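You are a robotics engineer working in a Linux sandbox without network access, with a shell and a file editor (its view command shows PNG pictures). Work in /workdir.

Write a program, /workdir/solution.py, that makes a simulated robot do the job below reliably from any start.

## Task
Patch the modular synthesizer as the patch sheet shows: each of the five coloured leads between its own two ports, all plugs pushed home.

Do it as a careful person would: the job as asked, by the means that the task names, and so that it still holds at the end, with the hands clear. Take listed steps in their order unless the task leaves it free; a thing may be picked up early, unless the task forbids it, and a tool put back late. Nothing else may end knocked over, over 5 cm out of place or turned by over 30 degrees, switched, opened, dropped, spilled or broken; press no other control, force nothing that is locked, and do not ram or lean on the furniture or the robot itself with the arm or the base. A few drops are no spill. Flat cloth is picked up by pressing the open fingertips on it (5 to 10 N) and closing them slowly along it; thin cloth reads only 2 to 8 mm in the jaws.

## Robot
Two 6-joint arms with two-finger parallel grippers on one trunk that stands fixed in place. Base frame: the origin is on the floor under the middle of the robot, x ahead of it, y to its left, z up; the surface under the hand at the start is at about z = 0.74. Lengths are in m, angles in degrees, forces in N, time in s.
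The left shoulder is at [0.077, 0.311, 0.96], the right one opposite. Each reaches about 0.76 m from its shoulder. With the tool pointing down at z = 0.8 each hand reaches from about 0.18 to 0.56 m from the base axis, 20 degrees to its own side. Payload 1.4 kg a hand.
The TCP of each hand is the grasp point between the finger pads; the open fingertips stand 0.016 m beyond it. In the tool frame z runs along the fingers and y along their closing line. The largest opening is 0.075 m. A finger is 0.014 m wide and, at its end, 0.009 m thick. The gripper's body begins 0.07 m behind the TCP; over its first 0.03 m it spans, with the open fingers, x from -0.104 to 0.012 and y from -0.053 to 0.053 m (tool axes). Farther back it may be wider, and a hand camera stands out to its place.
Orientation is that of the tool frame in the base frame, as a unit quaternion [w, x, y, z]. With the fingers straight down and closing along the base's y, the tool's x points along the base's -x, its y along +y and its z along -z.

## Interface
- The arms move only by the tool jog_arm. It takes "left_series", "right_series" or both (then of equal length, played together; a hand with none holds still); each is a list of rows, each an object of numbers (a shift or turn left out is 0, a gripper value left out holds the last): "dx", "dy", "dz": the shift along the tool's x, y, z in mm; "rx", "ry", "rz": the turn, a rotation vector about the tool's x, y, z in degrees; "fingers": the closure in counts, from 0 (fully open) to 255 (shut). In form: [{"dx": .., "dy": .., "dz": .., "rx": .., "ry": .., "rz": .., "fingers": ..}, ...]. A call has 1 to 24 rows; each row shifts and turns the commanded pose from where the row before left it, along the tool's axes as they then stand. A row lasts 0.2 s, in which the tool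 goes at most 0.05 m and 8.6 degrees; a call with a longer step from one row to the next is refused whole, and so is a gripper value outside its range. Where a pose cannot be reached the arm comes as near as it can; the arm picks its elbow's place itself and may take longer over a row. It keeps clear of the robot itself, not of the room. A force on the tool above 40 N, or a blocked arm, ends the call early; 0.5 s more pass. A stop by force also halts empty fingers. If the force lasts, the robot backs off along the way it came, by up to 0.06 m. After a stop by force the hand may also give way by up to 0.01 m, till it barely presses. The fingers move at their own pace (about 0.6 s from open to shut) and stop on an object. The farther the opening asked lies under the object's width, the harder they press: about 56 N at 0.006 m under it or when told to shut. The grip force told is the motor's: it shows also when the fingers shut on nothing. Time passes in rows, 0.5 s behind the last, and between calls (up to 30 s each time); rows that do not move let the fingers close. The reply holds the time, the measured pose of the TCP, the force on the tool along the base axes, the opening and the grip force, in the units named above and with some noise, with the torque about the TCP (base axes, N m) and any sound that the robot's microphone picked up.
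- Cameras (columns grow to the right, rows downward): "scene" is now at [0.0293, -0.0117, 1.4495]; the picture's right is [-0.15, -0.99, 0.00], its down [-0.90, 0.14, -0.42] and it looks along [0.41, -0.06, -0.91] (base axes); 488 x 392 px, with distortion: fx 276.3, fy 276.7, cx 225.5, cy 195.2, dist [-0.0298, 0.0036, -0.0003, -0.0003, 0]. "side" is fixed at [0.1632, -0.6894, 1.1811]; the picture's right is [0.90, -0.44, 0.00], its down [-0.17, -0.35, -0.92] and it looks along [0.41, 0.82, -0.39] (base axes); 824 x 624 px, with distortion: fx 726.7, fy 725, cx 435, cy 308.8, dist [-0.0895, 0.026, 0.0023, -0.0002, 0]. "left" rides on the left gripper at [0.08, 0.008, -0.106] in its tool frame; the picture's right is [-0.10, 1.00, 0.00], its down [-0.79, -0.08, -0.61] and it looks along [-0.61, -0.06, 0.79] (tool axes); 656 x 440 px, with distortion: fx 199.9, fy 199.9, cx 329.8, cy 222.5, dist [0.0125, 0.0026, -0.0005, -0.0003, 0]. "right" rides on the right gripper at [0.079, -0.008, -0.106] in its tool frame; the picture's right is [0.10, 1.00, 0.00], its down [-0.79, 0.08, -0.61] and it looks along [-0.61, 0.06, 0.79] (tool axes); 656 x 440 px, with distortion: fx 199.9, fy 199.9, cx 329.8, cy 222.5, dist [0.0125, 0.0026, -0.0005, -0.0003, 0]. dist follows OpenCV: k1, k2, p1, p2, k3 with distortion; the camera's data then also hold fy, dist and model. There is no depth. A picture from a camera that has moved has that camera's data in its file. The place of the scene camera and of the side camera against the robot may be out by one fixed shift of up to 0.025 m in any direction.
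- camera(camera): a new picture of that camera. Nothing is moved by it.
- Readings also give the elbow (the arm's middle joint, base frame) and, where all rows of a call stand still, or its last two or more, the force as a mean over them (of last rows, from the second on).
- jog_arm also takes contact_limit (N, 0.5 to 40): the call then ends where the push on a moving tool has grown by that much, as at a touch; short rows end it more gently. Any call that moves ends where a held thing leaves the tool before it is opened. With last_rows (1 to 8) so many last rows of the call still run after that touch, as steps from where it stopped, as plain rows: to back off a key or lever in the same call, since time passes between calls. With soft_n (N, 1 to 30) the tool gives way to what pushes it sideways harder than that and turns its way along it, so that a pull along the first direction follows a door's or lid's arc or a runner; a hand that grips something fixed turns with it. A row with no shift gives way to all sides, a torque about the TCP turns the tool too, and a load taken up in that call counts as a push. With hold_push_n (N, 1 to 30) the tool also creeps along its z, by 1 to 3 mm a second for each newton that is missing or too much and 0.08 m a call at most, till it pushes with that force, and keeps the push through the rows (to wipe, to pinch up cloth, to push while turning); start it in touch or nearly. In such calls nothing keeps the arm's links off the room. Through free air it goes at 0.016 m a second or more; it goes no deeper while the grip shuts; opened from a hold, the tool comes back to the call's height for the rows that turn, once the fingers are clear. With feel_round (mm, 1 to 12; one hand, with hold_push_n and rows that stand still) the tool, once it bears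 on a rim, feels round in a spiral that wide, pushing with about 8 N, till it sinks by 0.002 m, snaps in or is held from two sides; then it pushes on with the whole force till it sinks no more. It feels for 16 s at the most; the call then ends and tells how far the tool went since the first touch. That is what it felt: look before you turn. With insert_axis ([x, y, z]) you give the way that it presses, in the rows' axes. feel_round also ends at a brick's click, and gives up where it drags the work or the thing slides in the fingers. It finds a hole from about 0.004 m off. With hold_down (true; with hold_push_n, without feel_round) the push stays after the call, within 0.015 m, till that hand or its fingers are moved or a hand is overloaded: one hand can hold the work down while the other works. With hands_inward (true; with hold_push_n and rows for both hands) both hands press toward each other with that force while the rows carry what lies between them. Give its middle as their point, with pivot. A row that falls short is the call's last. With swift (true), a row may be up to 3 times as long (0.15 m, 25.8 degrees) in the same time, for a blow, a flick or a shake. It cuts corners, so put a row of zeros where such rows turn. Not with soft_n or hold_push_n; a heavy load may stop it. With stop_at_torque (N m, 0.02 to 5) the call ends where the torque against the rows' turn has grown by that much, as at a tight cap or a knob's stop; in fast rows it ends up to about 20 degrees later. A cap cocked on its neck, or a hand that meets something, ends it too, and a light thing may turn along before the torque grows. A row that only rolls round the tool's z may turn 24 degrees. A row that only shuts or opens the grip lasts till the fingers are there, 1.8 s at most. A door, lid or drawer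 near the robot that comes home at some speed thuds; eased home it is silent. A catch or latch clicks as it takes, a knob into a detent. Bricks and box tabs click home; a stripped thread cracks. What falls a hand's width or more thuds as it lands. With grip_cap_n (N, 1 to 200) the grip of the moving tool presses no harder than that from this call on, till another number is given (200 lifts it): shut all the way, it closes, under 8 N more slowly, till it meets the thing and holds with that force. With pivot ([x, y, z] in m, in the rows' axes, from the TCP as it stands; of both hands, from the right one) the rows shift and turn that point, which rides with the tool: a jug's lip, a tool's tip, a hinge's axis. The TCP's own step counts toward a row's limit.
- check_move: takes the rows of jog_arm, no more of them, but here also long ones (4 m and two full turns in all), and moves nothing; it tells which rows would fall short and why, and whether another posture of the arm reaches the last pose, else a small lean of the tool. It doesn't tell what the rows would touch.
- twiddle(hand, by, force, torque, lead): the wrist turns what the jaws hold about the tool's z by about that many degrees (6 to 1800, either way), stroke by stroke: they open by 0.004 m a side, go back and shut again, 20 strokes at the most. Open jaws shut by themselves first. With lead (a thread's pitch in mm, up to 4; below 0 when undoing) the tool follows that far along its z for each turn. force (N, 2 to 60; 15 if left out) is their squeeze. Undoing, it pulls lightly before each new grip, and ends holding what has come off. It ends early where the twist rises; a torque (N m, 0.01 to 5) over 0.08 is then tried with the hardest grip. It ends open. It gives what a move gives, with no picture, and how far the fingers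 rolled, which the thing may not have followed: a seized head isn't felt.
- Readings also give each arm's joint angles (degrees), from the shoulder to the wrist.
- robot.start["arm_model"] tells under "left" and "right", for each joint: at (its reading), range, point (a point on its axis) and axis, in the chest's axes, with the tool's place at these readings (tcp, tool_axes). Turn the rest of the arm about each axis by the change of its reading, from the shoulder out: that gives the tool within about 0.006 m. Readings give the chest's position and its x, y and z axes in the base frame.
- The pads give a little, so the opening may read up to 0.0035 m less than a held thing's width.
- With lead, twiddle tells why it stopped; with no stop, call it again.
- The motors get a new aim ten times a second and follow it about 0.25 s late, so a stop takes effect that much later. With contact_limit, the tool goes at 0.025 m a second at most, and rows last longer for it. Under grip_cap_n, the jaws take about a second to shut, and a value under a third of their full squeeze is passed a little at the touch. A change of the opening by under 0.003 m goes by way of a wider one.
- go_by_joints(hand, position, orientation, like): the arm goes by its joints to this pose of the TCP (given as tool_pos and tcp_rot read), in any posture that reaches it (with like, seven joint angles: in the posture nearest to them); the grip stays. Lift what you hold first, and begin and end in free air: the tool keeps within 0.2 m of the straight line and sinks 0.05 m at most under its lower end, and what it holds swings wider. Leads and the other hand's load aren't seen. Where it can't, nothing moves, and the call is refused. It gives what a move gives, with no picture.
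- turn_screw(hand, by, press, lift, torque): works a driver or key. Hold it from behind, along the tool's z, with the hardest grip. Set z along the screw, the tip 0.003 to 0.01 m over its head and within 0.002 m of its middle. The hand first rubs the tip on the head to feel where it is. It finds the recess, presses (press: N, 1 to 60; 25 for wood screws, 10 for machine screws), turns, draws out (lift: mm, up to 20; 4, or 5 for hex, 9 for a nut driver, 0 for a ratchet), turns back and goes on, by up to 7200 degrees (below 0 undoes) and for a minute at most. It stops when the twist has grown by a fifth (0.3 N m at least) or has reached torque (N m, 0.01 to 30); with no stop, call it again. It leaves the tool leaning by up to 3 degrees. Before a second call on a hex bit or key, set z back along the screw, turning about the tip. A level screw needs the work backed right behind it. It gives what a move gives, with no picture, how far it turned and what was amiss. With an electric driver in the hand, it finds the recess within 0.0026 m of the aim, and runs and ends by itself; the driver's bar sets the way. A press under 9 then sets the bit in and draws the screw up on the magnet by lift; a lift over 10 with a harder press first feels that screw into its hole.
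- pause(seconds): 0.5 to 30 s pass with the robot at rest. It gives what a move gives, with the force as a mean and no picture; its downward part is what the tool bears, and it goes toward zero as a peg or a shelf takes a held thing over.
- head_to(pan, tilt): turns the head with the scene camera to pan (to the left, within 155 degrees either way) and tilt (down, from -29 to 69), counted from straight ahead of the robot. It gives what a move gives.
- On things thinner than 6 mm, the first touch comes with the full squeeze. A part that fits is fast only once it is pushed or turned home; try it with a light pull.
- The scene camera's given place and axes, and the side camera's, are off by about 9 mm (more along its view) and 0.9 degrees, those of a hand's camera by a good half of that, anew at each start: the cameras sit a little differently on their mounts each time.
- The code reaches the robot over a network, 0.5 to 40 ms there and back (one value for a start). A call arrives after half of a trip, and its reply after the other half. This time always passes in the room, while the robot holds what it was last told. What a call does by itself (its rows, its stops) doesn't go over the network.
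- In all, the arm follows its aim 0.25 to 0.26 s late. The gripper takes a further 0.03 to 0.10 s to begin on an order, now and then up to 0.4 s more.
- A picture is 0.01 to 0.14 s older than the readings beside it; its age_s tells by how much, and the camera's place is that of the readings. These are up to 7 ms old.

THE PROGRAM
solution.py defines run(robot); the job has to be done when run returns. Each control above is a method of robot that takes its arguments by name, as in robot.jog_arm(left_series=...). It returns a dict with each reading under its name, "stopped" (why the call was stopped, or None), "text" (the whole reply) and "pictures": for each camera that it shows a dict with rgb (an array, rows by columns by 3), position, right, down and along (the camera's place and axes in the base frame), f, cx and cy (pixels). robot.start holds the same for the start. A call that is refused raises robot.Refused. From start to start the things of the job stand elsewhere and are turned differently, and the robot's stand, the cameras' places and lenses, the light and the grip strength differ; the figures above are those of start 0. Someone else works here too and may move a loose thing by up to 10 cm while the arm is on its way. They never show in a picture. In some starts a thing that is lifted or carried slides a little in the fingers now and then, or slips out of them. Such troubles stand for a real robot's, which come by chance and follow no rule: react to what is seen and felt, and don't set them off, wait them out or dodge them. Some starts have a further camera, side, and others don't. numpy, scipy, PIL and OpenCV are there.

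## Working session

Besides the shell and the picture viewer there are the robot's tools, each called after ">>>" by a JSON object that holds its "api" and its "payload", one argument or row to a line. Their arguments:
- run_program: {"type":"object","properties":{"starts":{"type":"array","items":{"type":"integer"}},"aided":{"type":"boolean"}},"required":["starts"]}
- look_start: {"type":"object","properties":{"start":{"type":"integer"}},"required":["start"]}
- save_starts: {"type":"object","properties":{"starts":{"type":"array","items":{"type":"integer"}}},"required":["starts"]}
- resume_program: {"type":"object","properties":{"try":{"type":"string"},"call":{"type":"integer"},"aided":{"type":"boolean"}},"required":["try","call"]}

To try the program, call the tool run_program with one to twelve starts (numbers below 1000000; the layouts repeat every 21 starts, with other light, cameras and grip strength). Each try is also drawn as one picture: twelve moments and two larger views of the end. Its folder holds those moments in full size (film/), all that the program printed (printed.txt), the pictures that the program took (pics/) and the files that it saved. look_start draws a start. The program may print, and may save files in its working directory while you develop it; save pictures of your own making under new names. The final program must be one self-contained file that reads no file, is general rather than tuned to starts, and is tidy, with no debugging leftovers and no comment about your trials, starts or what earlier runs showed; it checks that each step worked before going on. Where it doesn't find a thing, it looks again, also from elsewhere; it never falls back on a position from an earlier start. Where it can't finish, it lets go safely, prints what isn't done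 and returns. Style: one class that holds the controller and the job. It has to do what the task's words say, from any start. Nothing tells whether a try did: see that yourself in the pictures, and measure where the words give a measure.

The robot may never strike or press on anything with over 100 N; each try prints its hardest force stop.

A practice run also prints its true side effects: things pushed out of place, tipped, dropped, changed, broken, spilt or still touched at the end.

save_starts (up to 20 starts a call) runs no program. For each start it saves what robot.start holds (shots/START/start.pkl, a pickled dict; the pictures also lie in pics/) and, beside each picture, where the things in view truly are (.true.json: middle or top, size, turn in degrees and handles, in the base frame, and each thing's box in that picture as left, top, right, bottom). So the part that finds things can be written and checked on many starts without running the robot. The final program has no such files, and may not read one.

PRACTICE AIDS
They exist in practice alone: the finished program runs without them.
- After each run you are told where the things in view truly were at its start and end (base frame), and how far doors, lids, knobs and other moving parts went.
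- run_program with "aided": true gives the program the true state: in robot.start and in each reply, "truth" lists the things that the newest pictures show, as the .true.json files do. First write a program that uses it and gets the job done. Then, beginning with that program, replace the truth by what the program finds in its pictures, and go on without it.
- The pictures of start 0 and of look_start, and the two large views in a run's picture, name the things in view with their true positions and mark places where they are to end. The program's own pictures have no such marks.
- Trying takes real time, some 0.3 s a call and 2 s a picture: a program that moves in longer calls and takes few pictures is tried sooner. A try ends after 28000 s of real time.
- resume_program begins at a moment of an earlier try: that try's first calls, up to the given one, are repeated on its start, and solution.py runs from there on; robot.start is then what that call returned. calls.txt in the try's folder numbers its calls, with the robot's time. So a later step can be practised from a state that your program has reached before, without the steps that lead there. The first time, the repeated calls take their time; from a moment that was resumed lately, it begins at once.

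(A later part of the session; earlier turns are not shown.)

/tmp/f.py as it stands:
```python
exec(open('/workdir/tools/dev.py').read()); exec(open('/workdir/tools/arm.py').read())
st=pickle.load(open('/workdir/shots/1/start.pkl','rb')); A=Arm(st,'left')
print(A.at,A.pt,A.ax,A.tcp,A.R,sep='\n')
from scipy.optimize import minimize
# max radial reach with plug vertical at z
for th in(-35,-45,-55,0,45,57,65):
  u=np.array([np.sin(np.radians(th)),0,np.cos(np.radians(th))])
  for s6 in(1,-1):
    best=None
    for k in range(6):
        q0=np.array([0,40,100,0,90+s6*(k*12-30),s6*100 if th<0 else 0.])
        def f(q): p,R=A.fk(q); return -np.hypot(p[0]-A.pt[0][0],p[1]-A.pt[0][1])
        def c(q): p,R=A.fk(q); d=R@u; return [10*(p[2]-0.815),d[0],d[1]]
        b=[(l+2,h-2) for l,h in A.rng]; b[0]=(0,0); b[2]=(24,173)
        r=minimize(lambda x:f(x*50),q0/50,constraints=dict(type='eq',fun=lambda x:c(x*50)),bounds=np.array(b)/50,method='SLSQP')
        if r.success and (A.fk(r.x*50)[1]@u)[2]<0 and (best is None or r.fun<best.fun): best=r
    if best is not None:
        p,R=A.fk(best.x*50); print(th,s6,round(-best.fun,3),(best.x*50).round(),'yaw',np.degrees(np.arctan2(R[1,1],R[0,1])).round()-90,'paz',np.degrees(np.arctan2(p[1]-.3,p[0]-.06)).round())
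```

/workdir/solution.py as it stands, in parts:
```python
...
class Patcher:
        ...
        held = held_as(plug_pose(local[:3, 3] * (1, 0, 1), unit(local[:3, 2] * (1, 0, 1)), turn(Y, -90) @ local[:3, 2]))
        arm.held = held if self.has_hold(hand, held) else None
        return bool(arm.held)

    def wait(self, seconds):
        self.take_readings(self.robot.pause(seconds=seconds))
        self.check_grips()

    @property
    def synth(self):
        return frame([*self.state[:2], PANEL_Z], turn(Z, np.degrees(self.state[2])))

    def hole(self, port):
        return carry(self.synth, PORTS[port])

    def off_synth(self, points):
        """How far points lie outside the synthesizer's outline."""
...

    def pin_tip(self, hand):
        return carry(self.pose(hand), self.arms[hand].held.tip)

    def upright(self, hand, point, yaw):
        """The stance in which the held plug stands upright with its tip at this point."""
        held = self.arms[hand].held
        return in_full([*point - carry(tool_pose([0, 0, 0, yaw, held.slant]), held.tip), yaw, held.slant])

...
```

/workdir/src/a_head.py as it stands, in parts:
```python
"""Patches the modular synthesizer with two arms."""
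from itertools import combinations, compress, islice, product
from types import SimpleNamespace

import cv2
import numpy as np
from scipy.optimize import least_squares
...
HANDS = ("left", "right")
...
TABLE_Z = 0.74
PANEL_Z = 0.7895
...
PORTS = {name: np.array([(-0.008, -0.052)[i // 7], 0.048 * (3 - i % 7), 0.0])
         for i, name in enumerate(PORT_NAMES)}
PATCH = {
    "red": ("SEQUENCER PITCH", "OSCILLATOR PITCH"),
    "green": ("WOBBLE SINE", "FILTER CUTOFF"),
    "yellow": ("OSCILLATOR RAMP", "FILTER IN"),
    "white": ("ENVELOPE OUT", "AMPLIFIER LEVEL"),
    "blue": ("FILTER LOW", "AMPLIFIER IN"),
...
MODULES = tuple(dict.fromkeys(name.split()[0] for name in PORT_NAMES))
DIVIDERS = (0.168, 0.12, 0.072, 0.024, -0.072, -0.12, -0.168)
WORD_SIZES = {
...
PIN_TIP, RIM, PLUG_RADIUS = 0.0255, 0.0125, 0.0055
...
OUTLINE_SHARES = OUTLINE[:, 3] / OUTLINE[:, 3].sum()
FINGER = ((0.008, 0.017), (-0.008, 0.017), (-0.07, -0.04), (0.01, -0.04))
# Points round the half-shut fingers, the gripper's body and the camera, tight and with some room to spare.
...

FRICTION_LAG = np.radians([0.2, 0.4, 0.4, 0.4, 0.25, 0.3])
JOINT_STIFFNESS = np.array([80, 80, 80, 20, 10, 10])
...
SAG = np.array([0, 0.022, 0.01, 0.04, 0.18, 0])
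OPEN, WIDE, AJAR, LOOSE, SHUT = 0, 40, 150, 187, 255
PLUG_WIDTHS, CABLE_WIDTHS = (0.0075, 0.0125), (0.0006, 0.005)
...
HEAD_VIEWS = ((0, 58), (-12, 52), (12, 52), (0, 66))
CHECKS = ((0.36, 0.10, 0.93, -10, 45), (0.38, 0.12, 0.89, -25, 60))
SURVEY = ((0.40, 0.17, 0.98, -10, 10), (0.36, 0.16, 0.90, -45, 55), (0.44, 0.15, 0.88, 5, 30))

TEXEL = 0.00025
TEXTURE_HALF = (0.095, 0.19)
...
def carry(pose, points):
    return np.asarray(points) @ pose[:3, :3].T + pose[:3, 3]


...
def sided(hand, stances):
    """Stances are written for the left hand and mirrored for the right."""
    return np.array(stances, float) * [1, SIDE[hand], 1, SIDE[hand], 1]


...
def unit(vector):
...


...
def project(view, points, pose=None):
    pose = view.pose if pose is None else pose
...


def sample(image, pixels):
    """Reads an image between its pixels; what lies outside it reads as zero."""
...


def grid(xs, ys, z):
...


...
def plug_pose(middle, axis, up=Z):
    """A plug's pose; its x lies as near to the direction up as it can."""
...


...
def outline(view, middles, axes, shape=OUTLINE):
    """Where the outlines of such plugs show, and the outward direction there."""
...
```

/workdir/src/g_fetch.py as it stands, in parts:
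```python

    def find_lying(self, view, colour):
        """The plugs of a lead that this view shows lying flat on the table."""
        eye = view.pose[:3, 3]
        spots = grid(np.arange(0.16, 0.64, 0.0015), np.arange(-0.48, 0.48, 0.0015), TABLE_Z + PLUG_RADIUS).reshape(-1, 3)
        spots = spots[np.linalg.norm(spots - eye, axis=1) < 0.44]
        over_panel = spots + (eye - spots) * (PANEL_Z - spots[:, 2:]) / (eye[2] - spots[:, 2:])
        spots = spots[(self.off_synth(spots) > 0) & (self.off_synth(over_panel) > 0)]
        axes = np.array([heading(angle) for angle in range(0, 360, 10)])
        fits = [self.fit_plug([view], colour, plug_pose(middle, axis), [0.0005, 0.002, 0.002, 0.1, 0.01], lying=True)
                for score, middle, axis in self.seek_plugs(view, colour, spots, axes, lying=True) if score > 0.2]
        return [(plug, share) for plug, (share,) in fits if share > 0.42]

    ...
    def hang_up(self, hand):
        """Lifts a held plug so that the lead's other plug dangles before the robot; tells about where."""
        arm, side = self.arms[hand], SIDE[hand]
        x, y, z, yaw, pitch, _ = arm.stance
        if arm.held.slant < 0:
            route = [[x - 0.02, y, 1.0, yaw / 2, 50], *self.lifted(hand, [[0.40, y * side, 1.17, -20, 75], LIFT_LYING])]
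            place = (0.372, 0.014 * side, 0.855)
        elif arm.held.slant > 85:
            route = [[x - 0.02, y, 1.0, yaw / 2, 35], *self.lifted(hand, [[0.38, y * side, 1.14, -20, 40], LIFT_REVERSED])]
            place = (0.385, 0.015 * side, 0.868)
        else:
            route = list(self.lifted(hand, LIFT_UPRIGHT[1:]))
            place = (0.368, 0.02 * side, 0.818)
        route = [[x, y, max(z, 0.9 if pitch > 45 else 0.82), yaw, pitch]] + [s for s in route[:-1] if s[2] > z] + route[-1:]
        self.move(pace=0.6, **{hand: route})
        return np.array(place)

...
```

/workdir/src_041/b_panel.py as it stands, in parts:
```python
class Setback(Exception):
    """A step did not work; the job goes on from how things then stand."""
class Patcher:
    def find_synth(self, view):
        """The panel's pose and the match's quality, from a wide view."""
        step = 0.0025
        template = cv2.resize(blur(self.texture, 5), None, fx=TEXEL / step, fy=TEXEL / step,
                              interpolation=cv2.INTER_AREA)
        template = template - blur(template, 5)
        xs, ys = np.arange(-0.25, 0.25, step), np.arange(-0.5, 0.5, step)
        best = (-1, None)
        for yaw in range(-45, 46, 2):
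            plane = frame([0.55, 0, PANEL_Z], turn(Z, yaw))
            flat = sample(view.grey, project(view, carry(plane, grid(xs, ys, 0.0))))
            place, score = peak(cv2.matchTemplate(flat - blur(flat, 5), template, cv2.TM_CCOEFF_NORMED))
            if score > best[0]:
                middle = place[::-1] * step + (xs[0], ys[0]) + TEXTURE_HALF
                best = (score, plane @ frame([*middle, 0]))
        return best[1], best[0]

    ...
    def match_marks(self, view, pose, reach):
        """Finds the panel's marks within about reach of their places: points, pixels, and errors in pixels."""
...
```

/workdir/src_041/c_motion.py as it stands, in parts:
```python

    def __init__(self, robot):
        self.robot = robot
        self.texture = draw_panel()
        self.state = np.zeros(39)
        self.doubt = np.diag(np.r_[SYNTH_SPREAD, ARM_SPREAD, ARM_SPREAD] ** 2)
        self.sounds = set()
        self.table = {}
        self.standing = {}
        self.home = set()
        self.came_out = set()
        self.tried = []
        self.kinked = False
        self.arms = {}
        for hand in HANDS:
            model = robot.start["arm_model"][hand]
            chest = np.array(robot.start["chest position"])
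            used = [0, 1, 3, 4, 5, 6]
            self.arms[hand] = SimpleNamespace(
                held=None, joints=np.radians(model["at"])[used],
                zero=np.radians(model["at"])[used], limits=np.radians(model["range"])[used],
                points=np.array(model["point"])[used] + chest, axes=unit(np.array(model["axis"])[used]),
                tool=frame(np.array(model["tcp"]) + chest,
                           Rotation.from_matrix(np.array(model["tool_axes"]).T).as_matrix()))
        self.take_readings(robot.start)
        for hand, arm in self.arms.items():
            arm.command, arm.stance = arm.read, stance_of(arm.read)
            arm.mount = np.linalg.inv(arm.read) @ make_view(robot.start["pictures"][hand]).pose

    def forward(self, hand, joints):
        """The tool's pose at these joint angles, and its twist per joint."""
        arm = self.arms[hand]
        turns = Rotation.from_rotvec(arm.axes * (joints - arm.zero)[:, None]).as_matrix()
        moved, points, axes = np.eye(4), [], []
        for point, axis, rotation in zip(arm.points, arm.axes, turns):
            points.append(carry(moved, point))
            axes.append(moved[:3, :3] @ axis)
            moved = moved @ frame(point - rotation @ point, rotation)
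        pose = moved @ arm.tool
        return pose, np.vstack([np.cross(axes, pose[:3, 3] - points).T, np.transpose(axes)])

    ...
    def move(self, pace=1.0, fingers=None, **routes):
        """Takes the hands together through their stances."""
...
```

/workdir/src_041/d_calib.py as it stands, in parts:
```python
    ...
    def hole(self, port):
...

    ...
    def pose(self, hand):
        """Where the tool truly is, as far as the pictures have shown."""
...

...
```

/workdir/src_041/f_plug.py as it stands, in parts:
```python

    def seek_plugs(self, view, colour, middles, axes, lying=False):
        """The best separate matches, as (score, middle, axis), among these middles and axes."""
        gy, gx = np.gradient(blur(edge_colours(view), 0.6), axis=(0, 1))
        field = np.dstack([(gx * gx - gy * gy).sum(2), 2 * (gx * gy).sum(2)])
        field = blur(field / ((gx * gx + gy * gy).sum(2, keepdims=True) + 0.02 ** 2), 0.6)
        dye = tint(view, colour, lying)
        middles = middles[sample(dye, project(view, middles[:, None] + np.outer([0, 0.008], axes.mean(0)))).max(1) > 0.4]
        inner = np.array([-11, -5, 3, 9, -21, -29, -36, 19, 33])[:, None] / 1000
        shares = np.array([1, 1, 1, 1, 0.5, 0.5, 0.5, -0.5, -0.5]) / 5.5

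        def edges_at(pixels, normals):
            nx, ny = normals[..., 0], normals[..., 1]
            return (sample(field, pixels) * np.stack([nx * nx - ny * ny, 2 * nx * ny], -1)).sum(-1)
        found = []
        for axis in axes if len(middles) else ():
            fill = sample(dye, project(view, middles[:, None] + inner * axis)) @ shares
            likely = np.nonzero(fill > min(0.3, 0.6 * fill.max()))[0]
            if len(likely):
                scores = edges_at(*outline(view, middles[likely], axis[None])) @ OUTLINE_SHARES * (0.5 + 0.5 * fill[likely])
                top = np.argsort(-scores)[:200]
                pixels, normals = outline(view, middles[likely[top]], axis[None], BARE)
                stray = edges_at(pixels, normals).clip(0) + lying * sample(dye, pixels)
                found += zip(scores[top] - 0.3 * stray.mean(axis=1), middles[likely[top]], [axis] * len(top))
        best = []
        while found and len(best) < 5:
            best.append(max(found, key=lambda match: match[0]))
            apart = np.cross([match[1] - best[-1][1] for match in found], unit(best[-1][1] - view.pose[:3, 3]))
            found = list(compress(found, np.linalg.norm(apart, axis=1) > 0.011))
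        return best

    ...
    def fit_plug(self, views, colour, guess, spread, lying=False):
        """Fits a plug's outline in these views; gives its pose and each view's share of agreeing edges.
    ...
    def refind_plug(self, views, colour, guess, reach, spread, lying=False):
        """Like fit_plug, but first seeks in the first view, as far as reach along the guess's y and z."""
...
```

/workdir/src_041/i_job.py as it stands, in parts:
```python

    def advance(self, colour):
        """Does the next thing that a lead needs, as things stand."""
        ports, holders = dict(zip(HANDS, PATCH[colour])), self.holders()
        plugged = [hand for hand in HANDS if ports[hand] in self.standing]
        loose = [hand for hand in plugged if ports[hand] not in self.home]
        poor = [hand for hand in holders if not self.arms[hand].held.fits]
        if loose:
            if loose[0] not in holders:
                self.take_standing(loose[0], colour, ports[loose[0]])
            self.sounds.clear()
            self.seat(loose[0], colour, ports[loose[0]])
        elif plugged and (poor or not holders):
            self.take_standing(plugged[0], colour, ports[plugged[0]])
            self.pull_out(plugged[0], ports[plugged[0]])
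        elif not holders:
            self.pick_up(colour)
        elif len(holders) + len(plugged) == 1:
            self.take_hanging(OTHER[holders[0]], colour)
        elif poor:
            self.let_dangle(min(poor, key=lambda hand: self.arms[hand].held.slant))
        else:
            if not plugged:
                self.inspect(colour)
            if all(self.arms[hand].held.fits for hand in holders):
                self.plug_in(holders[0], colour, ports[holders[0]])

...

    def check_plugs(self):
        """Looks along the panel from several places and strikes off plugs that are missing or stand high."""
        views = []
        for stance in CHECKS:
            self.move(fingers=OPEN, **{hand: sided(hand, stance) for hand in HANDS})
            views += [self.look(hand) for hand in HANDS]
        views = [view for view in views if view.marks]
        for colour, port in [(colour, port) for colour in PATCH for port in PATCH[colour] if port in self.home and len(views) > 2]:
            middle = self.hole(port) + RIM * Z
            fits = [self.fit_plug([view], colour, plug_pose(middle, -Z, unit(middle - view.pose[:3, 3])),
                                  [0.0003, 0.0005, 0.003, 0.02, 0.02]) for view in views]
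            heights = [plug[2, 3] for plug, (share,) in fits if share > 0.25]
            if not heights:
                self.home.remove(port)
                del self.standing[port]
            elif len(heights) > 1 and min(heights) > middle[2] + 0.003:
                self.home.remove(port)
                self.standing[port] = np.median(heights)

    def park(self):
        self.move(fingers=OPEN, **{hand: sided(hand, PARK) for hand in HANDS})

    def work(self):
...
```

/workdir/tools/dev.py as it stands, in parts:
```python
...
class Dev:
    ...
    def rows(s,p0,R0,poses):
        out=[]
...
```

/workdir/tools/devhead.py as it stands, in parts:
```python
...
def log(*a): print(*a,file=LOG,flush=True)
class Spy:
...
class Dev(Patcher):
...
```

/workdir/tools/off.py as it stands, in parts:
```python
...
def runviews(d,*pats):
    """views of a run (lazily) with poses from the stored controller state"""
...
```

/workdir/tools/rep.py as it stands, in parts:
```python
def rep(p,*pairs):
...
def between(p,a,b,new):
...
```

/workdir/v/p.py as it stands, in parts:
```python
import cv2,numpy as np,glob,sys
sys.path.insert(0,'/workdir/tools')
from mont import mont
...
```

View /workdir/v/a.png

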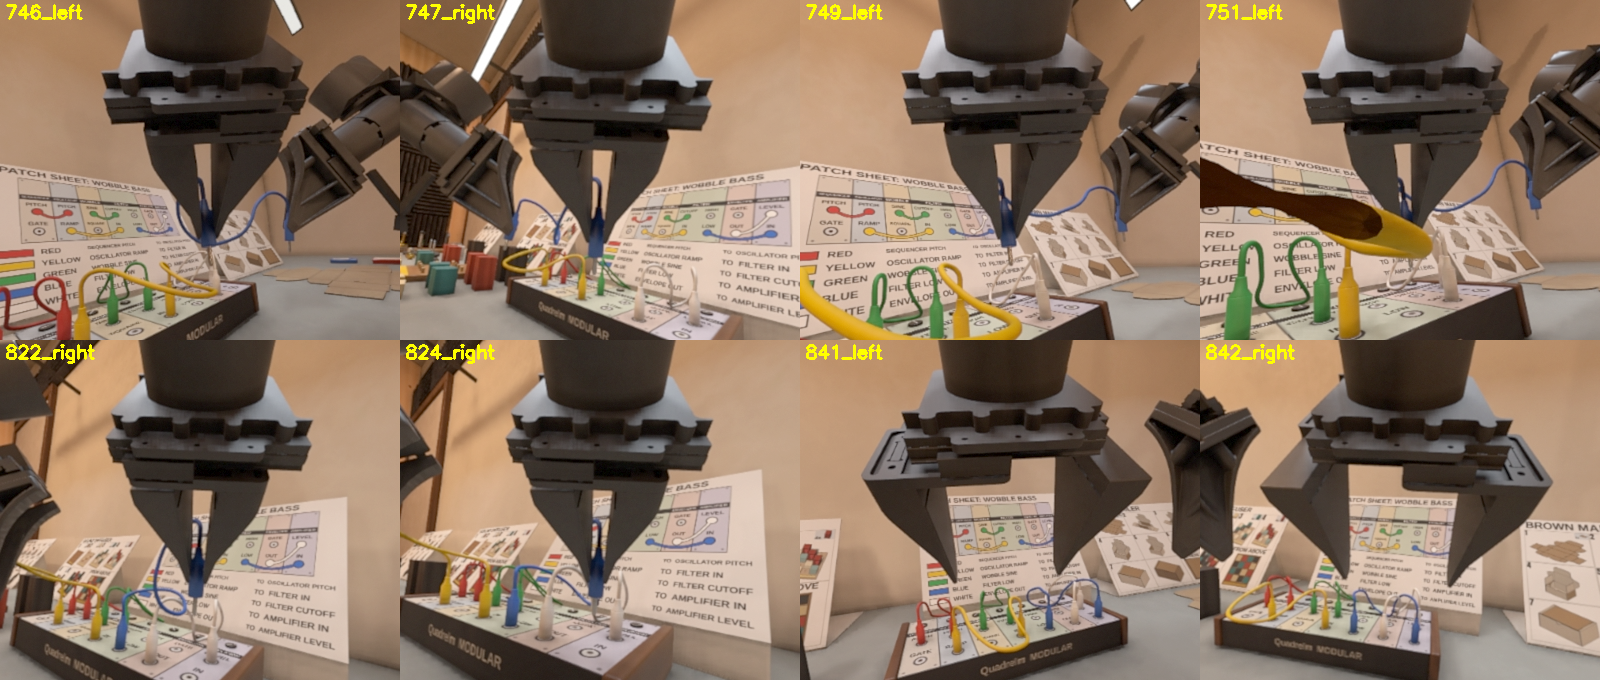

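```bash
cd /workdir; cp -r src src_042; cat src/[a-z]_*.py > /tmp/f.py; python - <<'E'
import ast,re
s=open('/tmp/f.py').read(); t=ast.parse(s)
names=set()
for n in ast.walk(t):
    if isinstance(n,ast.FunctionDef): names.add(n.name)
for n in t.body:
    if isinstance(n,ast.Assign):
        for x in ast.walk(n.targets[0]):
            if isinstance(x,ast.Name): names.add(x.id)
    if isinstance(n,(ast.Import,ast.ImportFrom)): names|={a.asname or a.name for a in n.names}
print('unused',[n for n in names if len(re.findall(r'\b'+n+r'\b',s))<2])
attrs=set(re.findall(r'\.(\w+)\b(?=[^\n(]*=)',s))
print('attr once',[a for a in attrs if len(re.findall(r'[.\s(]'+a+r'\b',s))<2 and re.search(r'(view|self|arm)\.'+a+r'\b',s)])
for f in ast.walk(t):
    if isinstance(f,ast.FunctionDef):
        st={x.id for x in ast.walk(f) if isinstance(x,ast.Name) and isinstance(x.ctx,ast.Store)}|{a.arg for a in f.args.args}
        ld={x.id for x in ast.walk(f) if isinstance(x,ast.Name) and isinstance(x.ctx,ast.Load)}
        if st-ld-{'_'}: print(f.name,st-ld-{'_'})
E
grep -n '.\{121,\}' src/*.py | awk -F: '{print $1":"$2}' | tr '\n' ' '; grep -n '.\{121,\}' src/*.py | cut -d: -f3-
```

```text
unused ['__init__']
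attr once []
find_fingertips {'self'}
seek_plugs {'self'}
trace_edges {'self'}
table_colour {'self'}
room_for_fingers {'self'}
around {'self'}
src/a_head.py:47 src/a_head.py:103 src/a_head.py:111 src/b_panel.py:44 src/f_plug.py:8 src/f_plug.py:20 src/f_plug.py:98 src/f_plug.py:100 src/g_fetch.py:5 src/g_fetch.py:15 src/g_fetch.py:87 src/g_fetch.py:113 src/g_fetch.py:118 src/i_job.py:82     + [(x + 0.0165, y, 0.0055, WORD_SIZES[name.split()[1]][1] / 2000 + 0.002, 0.0004) for name, (x, y, _) in PORTS.items()]
OVERVIEWS = ((0.33, 0.15, 0.97, 0, 0), (0.48, 0.25, 0.94, 0, 14), (0.38, 0.28, 0.96, 0, 0), (0.28, 0.12, 0.92, -20, -10))
PUT_DOWN = ((0.34, -0.13, 1.12, -60, 45), (0.34, -0.11, 1.06, -60, 35), (0.34, 0.05, 0.97, -60, 20), (0.34, 0.15, 0.79, -60, 10))
            box = project(view, carry(self.synth, grid(x + np.array([-length, length]), y + np.array([-width, width]), 0.0)), pose)
        middles = middles[sample(dye, project(view, middles[:, None] + np.outer([0, 0.008], axes.mean(0)))).max(1) > 0.4]
                scores = edges_at(*outline(view, middles[likely], axis[None])) @ OUTLINE_SHARES * (0.5 + 0.5 * fill[likely])
            if np.linalg.norm(ends[0] - ends[1]) < 0.005 and np.linalg.norm((ends[0] - guess) / (0.09, 0.09, 0.065)) < 1:
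                lean = np.linalg.solve(normals[:, :2].T @ normals[:, :2] + 0.1 * np.eye(2), normals[:, :2].T @ normals[:, 2])
        spots = grid(np.arange(0.16, 0.64, 0.0015), np.arange(-0.48, 0.48, 0.0015), TABLE_Z + PLUG_RADIUS).reshape(-1, 3)
        """How much lies in the way of fingertips that come down on either side of a spot, and where each has most room."""
        plug, (share,) = self.refind_plug([view], colour, way.plug, 0.012, [0.0007, 0.002, 0.002, 0.1, 0.01], lying=True)
            route = [[x - 0.02, y, 1.0, yaw / 2, 35], *self.lifted(hand, [[0.38, y * side, 1.14, -20, 40], LIFT_REVERSED])]
        route = [[x, y, max(z, 0.9 if pitch > 45 else 0.82), yaw, pitch]] + [s for s in route[:-1] if s[2] > z] + route[-1:]
        for colour, port in [(colour, port) for colour in PATCH for port in PATCH[colour] if port in self.home and len(views) > 2]:
```

```bash
cd /workdir; cat > /tmp/ed.py <<'E'
import sys; sys.path.insert(0,'/workdir/tools')
from rep import *
rep('src/a_head.py',
('''WORD_SIZES[name.split()[1]][1] / 2000 + 0.002, 0.0004) for name, (x, y, _) in PORTS.items()]''',
 '''WORD_SIZES[name.split()[1]][1] / 2000 + 0.002, 0.0004)
       for name, (x, y, _) in PORTS.items()]'''),
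('''(0.48, 0.25, 0.94, 0, 14), (0.38, 0.28''','''(0.48, 0.25, 0.94, 0, 14),
             (0.38, 0.28'''),
('''(0.34, -0.11, 1.06, -60, 35), (0.34, 0.05''','''(0.34, -0.11, 1.06, -60, 35),
            (0.34, 0.05'''),
('''DIVIDERS = (0.168''','''# The panel's lines between modules (y), its words' heights and widths (mm), and its knobs.
DIVIDERS = (0.168'''),
('''FINGER = ((0.008''','''# A finger's corners (x, z) in the tool's axes.
FINGER = ((0.008'''),
('''FRICTION_LAG = ''','''# How far each joint trails its aim, and how stiff it is in N m for each radian.
FRICTION_LAG = '''),
('''OPEN, WIDE, AJAR''','''
# Closures of the fingers, and the openings that show a plug or a cable to be held.
OPEN, WIDE, AJAR'''),
('''TEXEL = 0.00025''','''# The grain and half the size of the drawing that pictures of the panel are matched against.
TEXEL = 0.00025'''),
('''"""Patches the modular synthesizer with two arms."""''','''"""Patches the modular synthesizer with two arms.

A lead is picked up by one plug and lifted, so that the other hand can take the dangling plug upright.
The first hand then lets go and takes its own plug anew in the same way. Each hand brings its plug over
its port by sight, feels the pin into the hole and presses until the plug snaps home.
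"""'''))
s=open('/workdir/src/c_motion.py').read()
i=s.index('    def __init__'); j=s.index('    def forward')
init=s[i:j]; open('/workdir/src/c_motion.py','w').write(s[:i]+'    # Moving the arms\n\n'+s[j:])
rep('src/b_panel.py',
('''    def find_synth(self, view):''','''    """The controller of both arms, and the job."""

'''+init+'''    # Seeing the panel

    def find_synth(self, view):'''),
('''            box = project(view, carry(self.synth, grid(x + np.array([-length, length]), y + np.array([-width, width]), 0.0)), pose)
''','''            corners = grid(x + np.array([-length, length]), y + np.array([-width, width]), 0.0)
            box = project(view, carry(self.synth, corners), pose)
'''))
for f,first,title in (('d_calib','    @property','Knowing where the synthesizer, the hands and their cameras truly are'),
    ('f_plug','    def seek_plugs','Seeing plugs'),('g_fetch','    def find_lying','Getting both plugs of a lead into the hands'),
    ('h_insert','    def pin_tip','Plugging in'),('i_job','    def advance','The job')):
    rep(f'src/{f}.py',(first,f'    # {title}\n\n'+first))
rep('src/f_plug.py',
('''        middles = middles[sample(dye, project(view, middles[:, None] + np.outer([0, 0.008], axes.mean(0)))).max(1) > 0.4]
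''','''        probes = middles[:, None] + np.outer([0, 0.008], axes.mean(0))
        middles = middles[sample(dye, project(view, probes)).max(1) > 0.4]
'''),
('''                scores = edges_at(*outline(view, middles[likely], axis[None])) @ OUTLINE_SHARES * (0.5 + 0.5 * fill[likely])
''','''                scores = edges_at(*outline(view, middles[likely], axis[None])) @ OUTLINE_SHARES
                scores *= 0.5 + 0.5 * fill[likely]
'''),
('''            if np.linalg.norm(ends[0] - ends[1]) < 0.005 and np.linalg.norm((ends[0] - guess) / (0.09, 0.09, 0.065)) < 1:
''','''            near = np.linalg.norm((ends[0] - guess) / (0.09, 0.09, 0.065)) < 1
            if near and np.linalg.norm(ends[0] - ends[1]) < 0.005:
'''),
('''                lean = np.linalg.solve(normals[:, :2].T @ normals[:, :2] + 0.1 * np.eye(2), normals[:, :2].T @ normals[:, 2])
''','''                level = normals[:, :2]
                lean = np.linalg.solve(level.T @ level + 0.1 * np.eye(2), level.T @ normals[:, 2])
'''))
rep('src/g_fetch.py',
('''        spots = grid(np.arange(0.16, 0.64, 0.0015), np.arange(-0.48, 0.48, 0.0015), TABLE_Z + PLUG_RADIUS).reshape(-1, 3)
''','''        xs, ys = np.arange(0.16, 0.64, 0.0015), np.arange(-0.48, 0.48, 0.0015)
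        spots = grid(xs, ys, TABLE_Z + PLUG_RADIUS).reshape(-1, 3)
'''),
('How much lies in the way of fingertips that come down on either side of a spot, and where each has most room.',
 'How much lies in the way of fingertips on either side of a spot, and where each has most room.'),
('''        plug, (share,) = self.refind_plug([view], colour, way.plug, 0.012, [0.0007, 0.002, 0.002, 0.1, 0.01], lying=True)
''','''        plug, (share,) = self.refind_plug([view], colour, way.plug, 0.012,
                                          [0.0007, 0.002, 0.002, 0.1, 0.01], lying=True)
'''),
('''            route = [[x - 0.02, y, 1.0, yaw / 2, 50], *self.lifted''','''            route = [[x - 0.02, y, 1.0, yaw / 2, 50],
                     *self.lifted'''),
('''            route = [[x - 0.02, y, 1.0, yaw / 2, 35], *self.lifted''','''            route = [[x - 0.02, y, 1.0, yaw / 2, 35],
                     *self.lifted'''),
('''        route = [[x, y, max(z, 0.9 if pitch > 45 else 0.82), yaw, pitch]] + [s for s in route[:-1] if s[2] > z] + route[-1:]
        self.move(pace=0.6, **{hand: route})
''','''        clear = [x, y, max(z, 0.9 if pitch > 45 else 0.82), yaw, pitch]
        self.move(pace=0.6, **{hand: [clear, *(stance for stance in route[:-1] if stance[2] > z), route[-1]]})
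'''))
rep('src/i_job.py',
('''        for colour, port in [(colour, port) for colour in PATCH for port in PATCH[colour] if port in self.home and len(views) > 2]:
''','''        if len(views) < 3:
            raise Setback("the panel shows too poorly for the plugs to be checked by sight")
        for colour, port in [(colour, port) for colour in PATCH for port in PATCH[colour] if port in self.home]:
'''))
E
python /tmp/ed.py; cat src/[a-z]_*.py > solution.py; python -c "import solution"; grep -c '.\{121,\}' solution.py; grep -n "^class Patcher" -A38 solution.py; grep -n -B2 -A2 "^    # [A-Z]" solution.py | head -60; sed -n 1,125p solution.py | grep -n "" | sed -n '60,125p' | cut -d: -f2-
```

```text
0
356:class Patcher:
357-    """The controller of both arms, and the job."""
358-
359-    def __init__(self, robot):
360-        self.robot = robot
361-        self.texture = draw_panel()
362-        self.state = np.zeros(39)
363-        self.doubt = np.diag(np.r_[SYNTH_SPREAD, ARM_SPREAD, ARM_SPREAD] ** 2)
364-        self.sounds = set()
365-        self.table = {}
366-        self.standing = {}
367-        self.home = set()
368-        self.came_out = set()
369-        self.tried = []
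370-        self.kinked = False
371-        self.arms = {}
372-        for hand in HANDS:
373-            model = robot.start["arm_model"][hand]
374-            chest = np.array(robot.start["chest position"])
375-            used = [0, 1, 3, 4, 5, 6]
376-            self.arms[hand] = SimpleNamespace(
377-                held=None, joints=np.radians(model["at"])[used],
378-                zero=np.radians(model["at"])[used], limits=np.radians(model["range"])[used],
379-                points=np.array(model["point"])[used] + chest, axes=unit(np.array(model["axis"])[used]),
380-                tool=frame(np.array(model["tcp"]) + chest,
381-                           Rotation.from_matrix(np.array(model["tool_axes"]).T).as_matrix()))
382-        self.take_readings(robot.start)
383-        for hand, arm in self.arms.items():
384-            arm.command, arm.stance = arm.read, stance_of(arm.read)
385-            arm.mount = np.linalg.inv(arm.read) @ make_view(robot.start["pictures"][hand]).pose
386-
387-    # Seeing the panel
388-
389-    def find_synth(self, view):
390-        """The panel's pose and the match's quality, from a wide view."""
391-        step = 0.0025
392-        template = cv2.resize(blur(self.texture, 5), None, fx=TEXEL / step, fy=TEXEL / step,
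393-                              interpolation=cv2.INTER_AREA)
394-        template = template - blur(template, 5)
385-            arm.mount = np.linalg.inv(arm.read) @ make_view(robot.start["pictures"][hand]).pose
386-
387:    # Seeing the panel
388-
389-    def find_synth(self, view):
--
468-                               errors=errors[good], pose=pose)
469-
470:    # Moving the arms
471-
472-    def forward(self, hand, joints):
--
644-        self.check_grips()
645-
646:    # Knowing where the synthesizer, the hands and their cameras truly are
647-
648-    @property
--
781-                self.learn_from_fingertips(hand, views[hand][0], tips)
782-
783:    # Seeing plugs
784-
785-    def seek_plugs(self, view, colour, middles, axes, lying=False):
--
904-        return np.median(spots[shade > 0.6 * np.percentile(shade, 80)], axis=0)
905-
906:    # Getting both plugs of a lead into the hands
907-
908-    def find_lying(self, view, colour):
--
1177-            arm.held = held_as(np.linalg.inv(self.pose(hand)) @ plug)
1178-
1179:    # Plugging in
1180-
1181-    def pin_tip(self, hand):
--
1336-        self.go_by_joints(hand, arm.command)
1337-
1338:    # The job
1339-
1340-    def advance(self, colour):
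# from the axis, how far the edge faces along z, weight, and whether it has the lead's colour.
PIN_TIP, RIM, PLUG_RADIUS = 0.0255, 0.0125, 0.0055
OUTLINE = np.array([(z, side * r, facing, weight, dyed) for side in (-1, 1) for z, r, facing, weight, dyed in (
    *[(z, 5.5, 0, 1, 1) for z in (-12, -7, -2, 3, 7, 10.5)], (-16, 4.25, -0.64, 2, 1),
    (-20, 3, 0, 1, 1), (-23.5, 3, 0, 1, 1), (-30, 2.1, 0, 0.7, 1), (12.5, 3.7, 1, 2.5, 1),
    *[(z, 1.75, 0, 0.6, 0) for z in (15.5, 19, 22.5)], (25.4, 0.1, 1, 0.4, 0))])
# Places beside a plug, in the same form, where neither an edge nor its colour belongs.
BARE = np.array([(z, side * r, 0) for side in (-1, 1) for z, r in (
    (-33, 6), (-27, 6), (-9, 9), (0, 9), (9, 9), (17, 5.5), (21, 5.5), (25, 5.5))])
OUTLINE_SHARES = OUTLINE[:, 3] / OUTLINE[:, 3].sum()
# A finger's corners (x, z) in the tool's axes.
FINGER = ((0.008, 0.017), (-0.008, 0.017), (-0.07, -0.04), (0.01, -0.04))
# Points round the half-shut fingers, the gripper's body and the camera, tight and with some room to spare.
HULL = np.array([(x, side * (y + spare), z) for side in (-1, 1) for spare in (0, 0.007, 0.014) for x, y, z in (
    (0.008, 0.029, 0), (-0.025, 0.025, 0), (0.008, 0.036, -0.02), (-0.045, 0.028, -0.02), (0.008, 0.043, -0.04),
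    (-0.03, 0.04, -0.04), (-0.07, 0.03, -0.04), (0.012, 0.053, -0.07), (-0.045, 0.053, -0.07), (0.085, 0.015, -0.085))])
FINGERTIPS = np.array([[0.0065, -0.0393, 0.016], [0.0065, 0.0393, 0.016]])

# What is estimated from the pictures: the synthesizer's x, y and turn, and for each arm its
# joints' fixed errors, their play, and the error of its camera's mount.
SYNTH = slice(0, 3)
OFFSET = {"left": slice(3, 9), "right": slice(21, 27)}
PLAY = {"left": slice(9, 15), "right": slice(27, 33)}
MOUNT = {"left": slice(15, 21), "right": slice(33, 39)}
SYNTH_SPREAD = np.array([0.02, 0.02, 0.04])
PLAY_SPREAD = np.radians([0.2, 0.2, 0.2, 0.3, 0.3, 0.3])
ARM_SPREAD = np.r_[np.radians([1.5, 1.5, 1.5, 3, 3, 3]), PLAY_SPREAD, [0.006] * 3, [0.007] * 3]

# How far each joint trails its aim, and how stiff it is in N m for each radian.
FRICTION_LAG = np.radians([0.2, 0.4, 0.4, 0.4, 0.25, 0.3])
JOINT_STIFFNESS = np.array([80, 80, 80, 20, 10, 10])
# How far each joint sags beyond its motor, in radians for each metre of the hand's lever about it.
SAG = np.array([0, 0.022, 0.01, 0.04, 0.18, 0])

# Closures of the fingers, and the openings that show a plug or a cable to be held.
OPEN, WIDE, AJAR, LOOSE, SHUT = 0, 40, 150, 187, 255
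PLUG_WIDTHS, CABLE_WIDTHS = (0.0075, 0.0125), (0.0006, 0.005)
# Where a plug's middle belongs in the tool's axes.
GRIP = (0.0035, 0, 0.013)
# How far behind a plug's middle its cable is taken where the plug itself can't be got at.
BY_CABLE = 0.044

# How much deeper a pin reads, for each newton, than it truly is.
FLEX = 0.00038
# A pin that is let down reads this much short of where it was aimed.
LANDS_SHORT = 0.002

# How far the tool leans while it holds a plug upright, and the left hand's bearing at the panel.
SLANT, PANEL_YAW = 60, -32
# The pitch at which a lying plug that points at the hand is taken ready for plugging in.
LEAN_BACK = -27

# Stances (x, y, z, yaw, pitch) of the left hand; the right hand's are their mirror images.
PARK = (0.32, 0.30, 0.98, -10, 15)
OVERVIEWS = ((0.33, 0.15, 0.97, 0, 0), (0.48, 0.25, 0.94, 0, 14),
             (0.38, 0.28, 0.96, 0, 0), (0.28, 0.12, 0.92, -20, -10))
LIFT_LYING = (0.40, 0.0, 1.19, -35, 75)
LIFT_UPRIGHT = ((0.35, 0.04, 0.90, -52, 50), (0.34, 0.07, 1.0, -55, 28), (0.34, 0.07, 1.08, -55, 16))
LIFT_REVERSED = (0.35, 0.06, 1.15, -55, 34)
HAND_DOWN = ((0.42, 0.06, 1.17, -10, 60), (0.46, 0.12, 1.14, 20, 43), (0.46, 0.11, 1.05, 35, 24))
STAND_BACK = ((0.44, 0.19, 1.06, 15, 25), (0.34, 0.19, 0.97, -30, 40))
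SPREAD_TAKER = ((0.37, 0.085, 0.83, -70, 57), (0.38, 0.125, 0.865, -70, 58), (0.38, 0.115, 0.89, -55, 60))
SPREAD_HOLDER = ((0.39, 0.05, 1.04, -55, 25), (0.39, 0.09, 0.98, -58, 42), (0.38, 0.115, 0.89, -55, 60))
PUT_DOWN = ((0.34, -0.13, 1.12, -60, 45), (0.34, -0.11, 1.06, -60, 35),
            (0.34, 0.05, 0.97, -60, 20), (0.34, 0.15, 0.79, -60, 10))
INSPECT = (0.39, 0.085, 0.89, -42, 60)
```

```bash
cd /workdir; cat > /tmp/ck.py <<'E'
exec(open('/workdir/tools/off.py').read())
for d in sorted(glob.glob('/workdir/runs/042_*')+glob.glob('/workdir/runs/039_*')):
    names=[f.split('/')[-1][:-4] for f in sorted(glob.glob(d+'/[0-9]*_left_*.pkl')+glob.glob(d+'/[0-9]*_right_*.pkl'))][-4:]
    vs=list(runviews(d,*names)); s=vs[-1].s; rows=[]
    for col in PATCH:
        for port in PATCH[col]:
            m=s.hole(port)+RIM*Z
            fits=[s.fit_plug([v],col,plug_pose(m,-Z,unit(m-v.pose[:3,3])),[0.0003,0.0005,0.003,0.02,0.02]) for v in vs]
            h=[1000*(p[2,3]-m[2]) for p,(q,) in fits if q>.25]
            rows.append((max(q[0] for p,q in fits),len(h),min(h) if h else 99,col))
    print(d[-12:],'least best share %.2f %s'%(min(rows)[0],min(rows)[3]),'fewest views',min(r[1] for r in rows),'highest min %.1f'%max(r[2] for r in rows))
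E
timeout 560 python /tmp/ck.py
```

```text
039_start105 least best share 0.44 white fewest views 2 highest min 1.1
039_start108 least best share 0.51 green fewest views 2 highest min 0.3
039_start110 least best share 0.45 white fewest views 3 highest min 0.4
039_start112 least best share 0.51 white fewest views 4 highest min 0.4
039_start113 least best share 0.47 white fewest views 4 highest min 0.7
039_start115 least best share 0.42 white fewest views 3 highest min 0.1
039_start116 least best share 0.44 white fewest views 3 highest min 0.3
039_start117 least best share 0.45 white fewest views 3 highest min 0.6
039_start119 least best share 0.45 white fewest views 3 highest min 0.5
039_start121 least best share 0.41 white fewest views 3 highest min 0.1
042_start157 least best share 0.45 white fewest views 3 highest min 0.7
042_start158 least best share 0.44 white fewest views 4 highest min 0.6
042_start159 least best share 0.51 white fewest views 3 highest min 0.8
042_start160 least best share 0.47 white fewest views 3 highest min 0.0
042_start161 least best share 0.30 white fewest views 3 highest min 0.1
042_start162 least best share 0.40 white fewest views 3 highest min 1.6
042_start163 least best share 0.46 white fewest views 3 highest min 0.3
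042_start169 least best share 0.56 white fewest views 3 highest min 0.4
```

```bash
cd /workdir; cat > /tmp/ck.py <<'E'
exec(open('/workdir/tools/off.py').read())
for d in sorted(glob.glob('/workdir/runs/042_*')+glob.glob('/workdir/runs/039_*'))[::2]+['/workdir/runs/042_start161']:
    names=[f.split('/')[-1][:-4] for f in sorted(glob.glob(d+'/[0-9]*_left_*.pkl')+glob.glob(d+'/[0-9]*_right_*.pkl'))][-4:]
    vs=list(runviews(d,*names)); s=vs[-1].s; occ=set(s.standing); s.standing={}
    pts=[s.match_marks(v,v.pose,0.001)[0] for v in vs]
    n={p:sum(bool(len(q)) and np.linalg.norm(q-s.hole(p),axis=1).min()<1e-3 for q in pts) for p in PORTS}
    print(d[-12:],'occupied',[int(n[p]) for c in PATCH for p in PATCH[c]],'empty',[int(n[p]) for p in PORTS if p not in occ])
E
timeout 560 python /tmp/ck.py
```

```text
039_start105 occupied [3, 3, 2, 2, 4, 4, 4, 2, 4, 4] empty [1, 1, 4, 4]
039_start110 occupied [4, 2, 3, 1, 4, 4, 4, 3, 4, 4] empty [1, 1, 4, 4]
039_start113 occupied [4, 3, 3, 3, 4, 4, 4, 1, 4, 4] empty [0, 2, 4, 4]
039_start116 occupied [4, 4, 4, 3, 4, 4, 4, 1, 4, 4] empty [1, 2, 4, 4]
039_start119 occupied [4, 3, 4, 3, 4, 4, 4, 2, 4, 4] empty [1, 2, 4, 4]
042_start157 occupied [4, 3, 3, 4, 4, 4, 4, 1, 4, 3] empty [0, 2, 4, 4]
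042_start159 occupied [4, 2, 4, 4, 4, 4, 4, 2, 4, 4] empty [0, 1, 4, 4]
042_start161 occupied [4, 2, 4, 3, 4, 4, 4, 2, 4, 4] empty [0, 0, 4, 4]
042_start163 occupied [4, 3, 3, 4, 4, 4, 4, 4, 4, 4] empty [1, 1, 4, 4]
042_start161 occupied [4, 2, 4, 3, 4, 4, 4, 2, 4, 4] empty [0, 0, 4, 4]
```

```bash
cd /workdir; cat > /tmp/ed.py <<'E'
import sys; sys.path.insert(0,'/workdir/tools')
from rep import *
between('src/i_job.py','    def check_plugs','    def park','''    def rise(self, view, colour, port):
        """How far above its home a view shows the plug in a port, or None if it shows none there."""
        middle = self.hole(port) + RIM * Z
        plug, (share,) = self.fit_plug([view], colour, plug_pose(middle, -Z, unit(middle - view.pose[:3, 3])),
                                       [0.0003, 0.0005, 0.003, 0.02, 0.02])
        return plug[2, 3] - middle[2] if share > 0.25 else None

    def check_plugs(self):
        """Looks along the panel, from more places if in doubt, and strikes off plugs that are missing or stand high."""
        rises = {(colour, port): [] for colour in PATCH for port in PATCH[colour] if port in self.home}
        views = 0
        for stance in CHECKS:
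            self.move(fingers=OPEN, **{hand: sided(hand, stance) for hand in HANDS})
            for view in [view for view in map(self.look, HANDS) if view.marks]:
                views += 1
                for plug, seen in rises.items():
                    seen += {self.rise(view, *plug)} - {None}
            if views > 2 and all(len(seen) > 1 and min(seen) < 0.003 for seen in rises.values()):
                return
        if views < 4:
            raise Setback("the panel shows too poorly for the plugs to be checked by sight")
        for (_, port), seen in rises.items():
            if not seen:
                self.home.remove(port)
                del self.standing[port]
            elif len(seen) > 1 and min(seen) > 0.003:
                self.home.remove(port)
                self.standing[port] = PANEL_Z + RIM + np.median(seen)

''')
rep('src/a_head.py',('CHECKS = ((0.36, 0.10, 0.93, -10, 45), (0.38, 0.12, 0.89, -25, 60))',
'CHECKS = ((0.36, 0.10, 0.93, -10, 45), (0.38, 0.12, 0.89, -25, 60),\n          (0.40, 0.20, 0.93, -50, 50), (0.42, 0.11, 0.96, 0, 30))'))
E
python /tmp/ed.py; cat > e19.py <<'E'
class Faulty(Dev):
    """normal job, but the check is made to use all its stances, and one plug is struck off once"""
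    looks=0; struck=False
    def setup(s):
        k=int(abs(s.robot.start['pictures']['scene']['rgb'].astype(int).sum())); s.victim=[p for c in PATCH for p in PATCH[c]][k%10]; s.kind=(k//10)%2
    def rise(s,v,col,port):
        r=Dev.rise(s,v,col,port); s.seen.setdefault(port,[]).append('-' if r is None else f'{1000*r:.0f}')
        if port==s.victim and not s.struck: return None if r is None else 0.0035
        return r
    def check_plugs(s):
        s.seen={}; Dev.check_plugs(s); s.struck=True; log('RISES',s.victim,' | '.join(' '.join(v) for v in s.seen.values()))
def run(robot):
    import traceback
    try:
        s=Faulty(Spy(robot)); s.setup(); s.robot.most=10; s.most_setbacks=12; s.work()
    except Exception as e: log(traceback.format_exc()[-500:] if not isinstance(e,SystemError) else 'ABORT')
    print(len(s.home),s.robot.time)
E
sh mk.sh e19.py; python -c "import solution"; grep -c '.\{121,\}' src/*.py | tr '\n' ' '
```

```text
src/a_head.py:0 src/b_panel.py:0 src/c_motion.py:0 src/d_calib.py:0 src/e_look.py:0 src/f_plug.py:0 src/g_fetch.py:0 src/h_insert.py:0 src/i_job.py:0 src/z_run.py:0 
```

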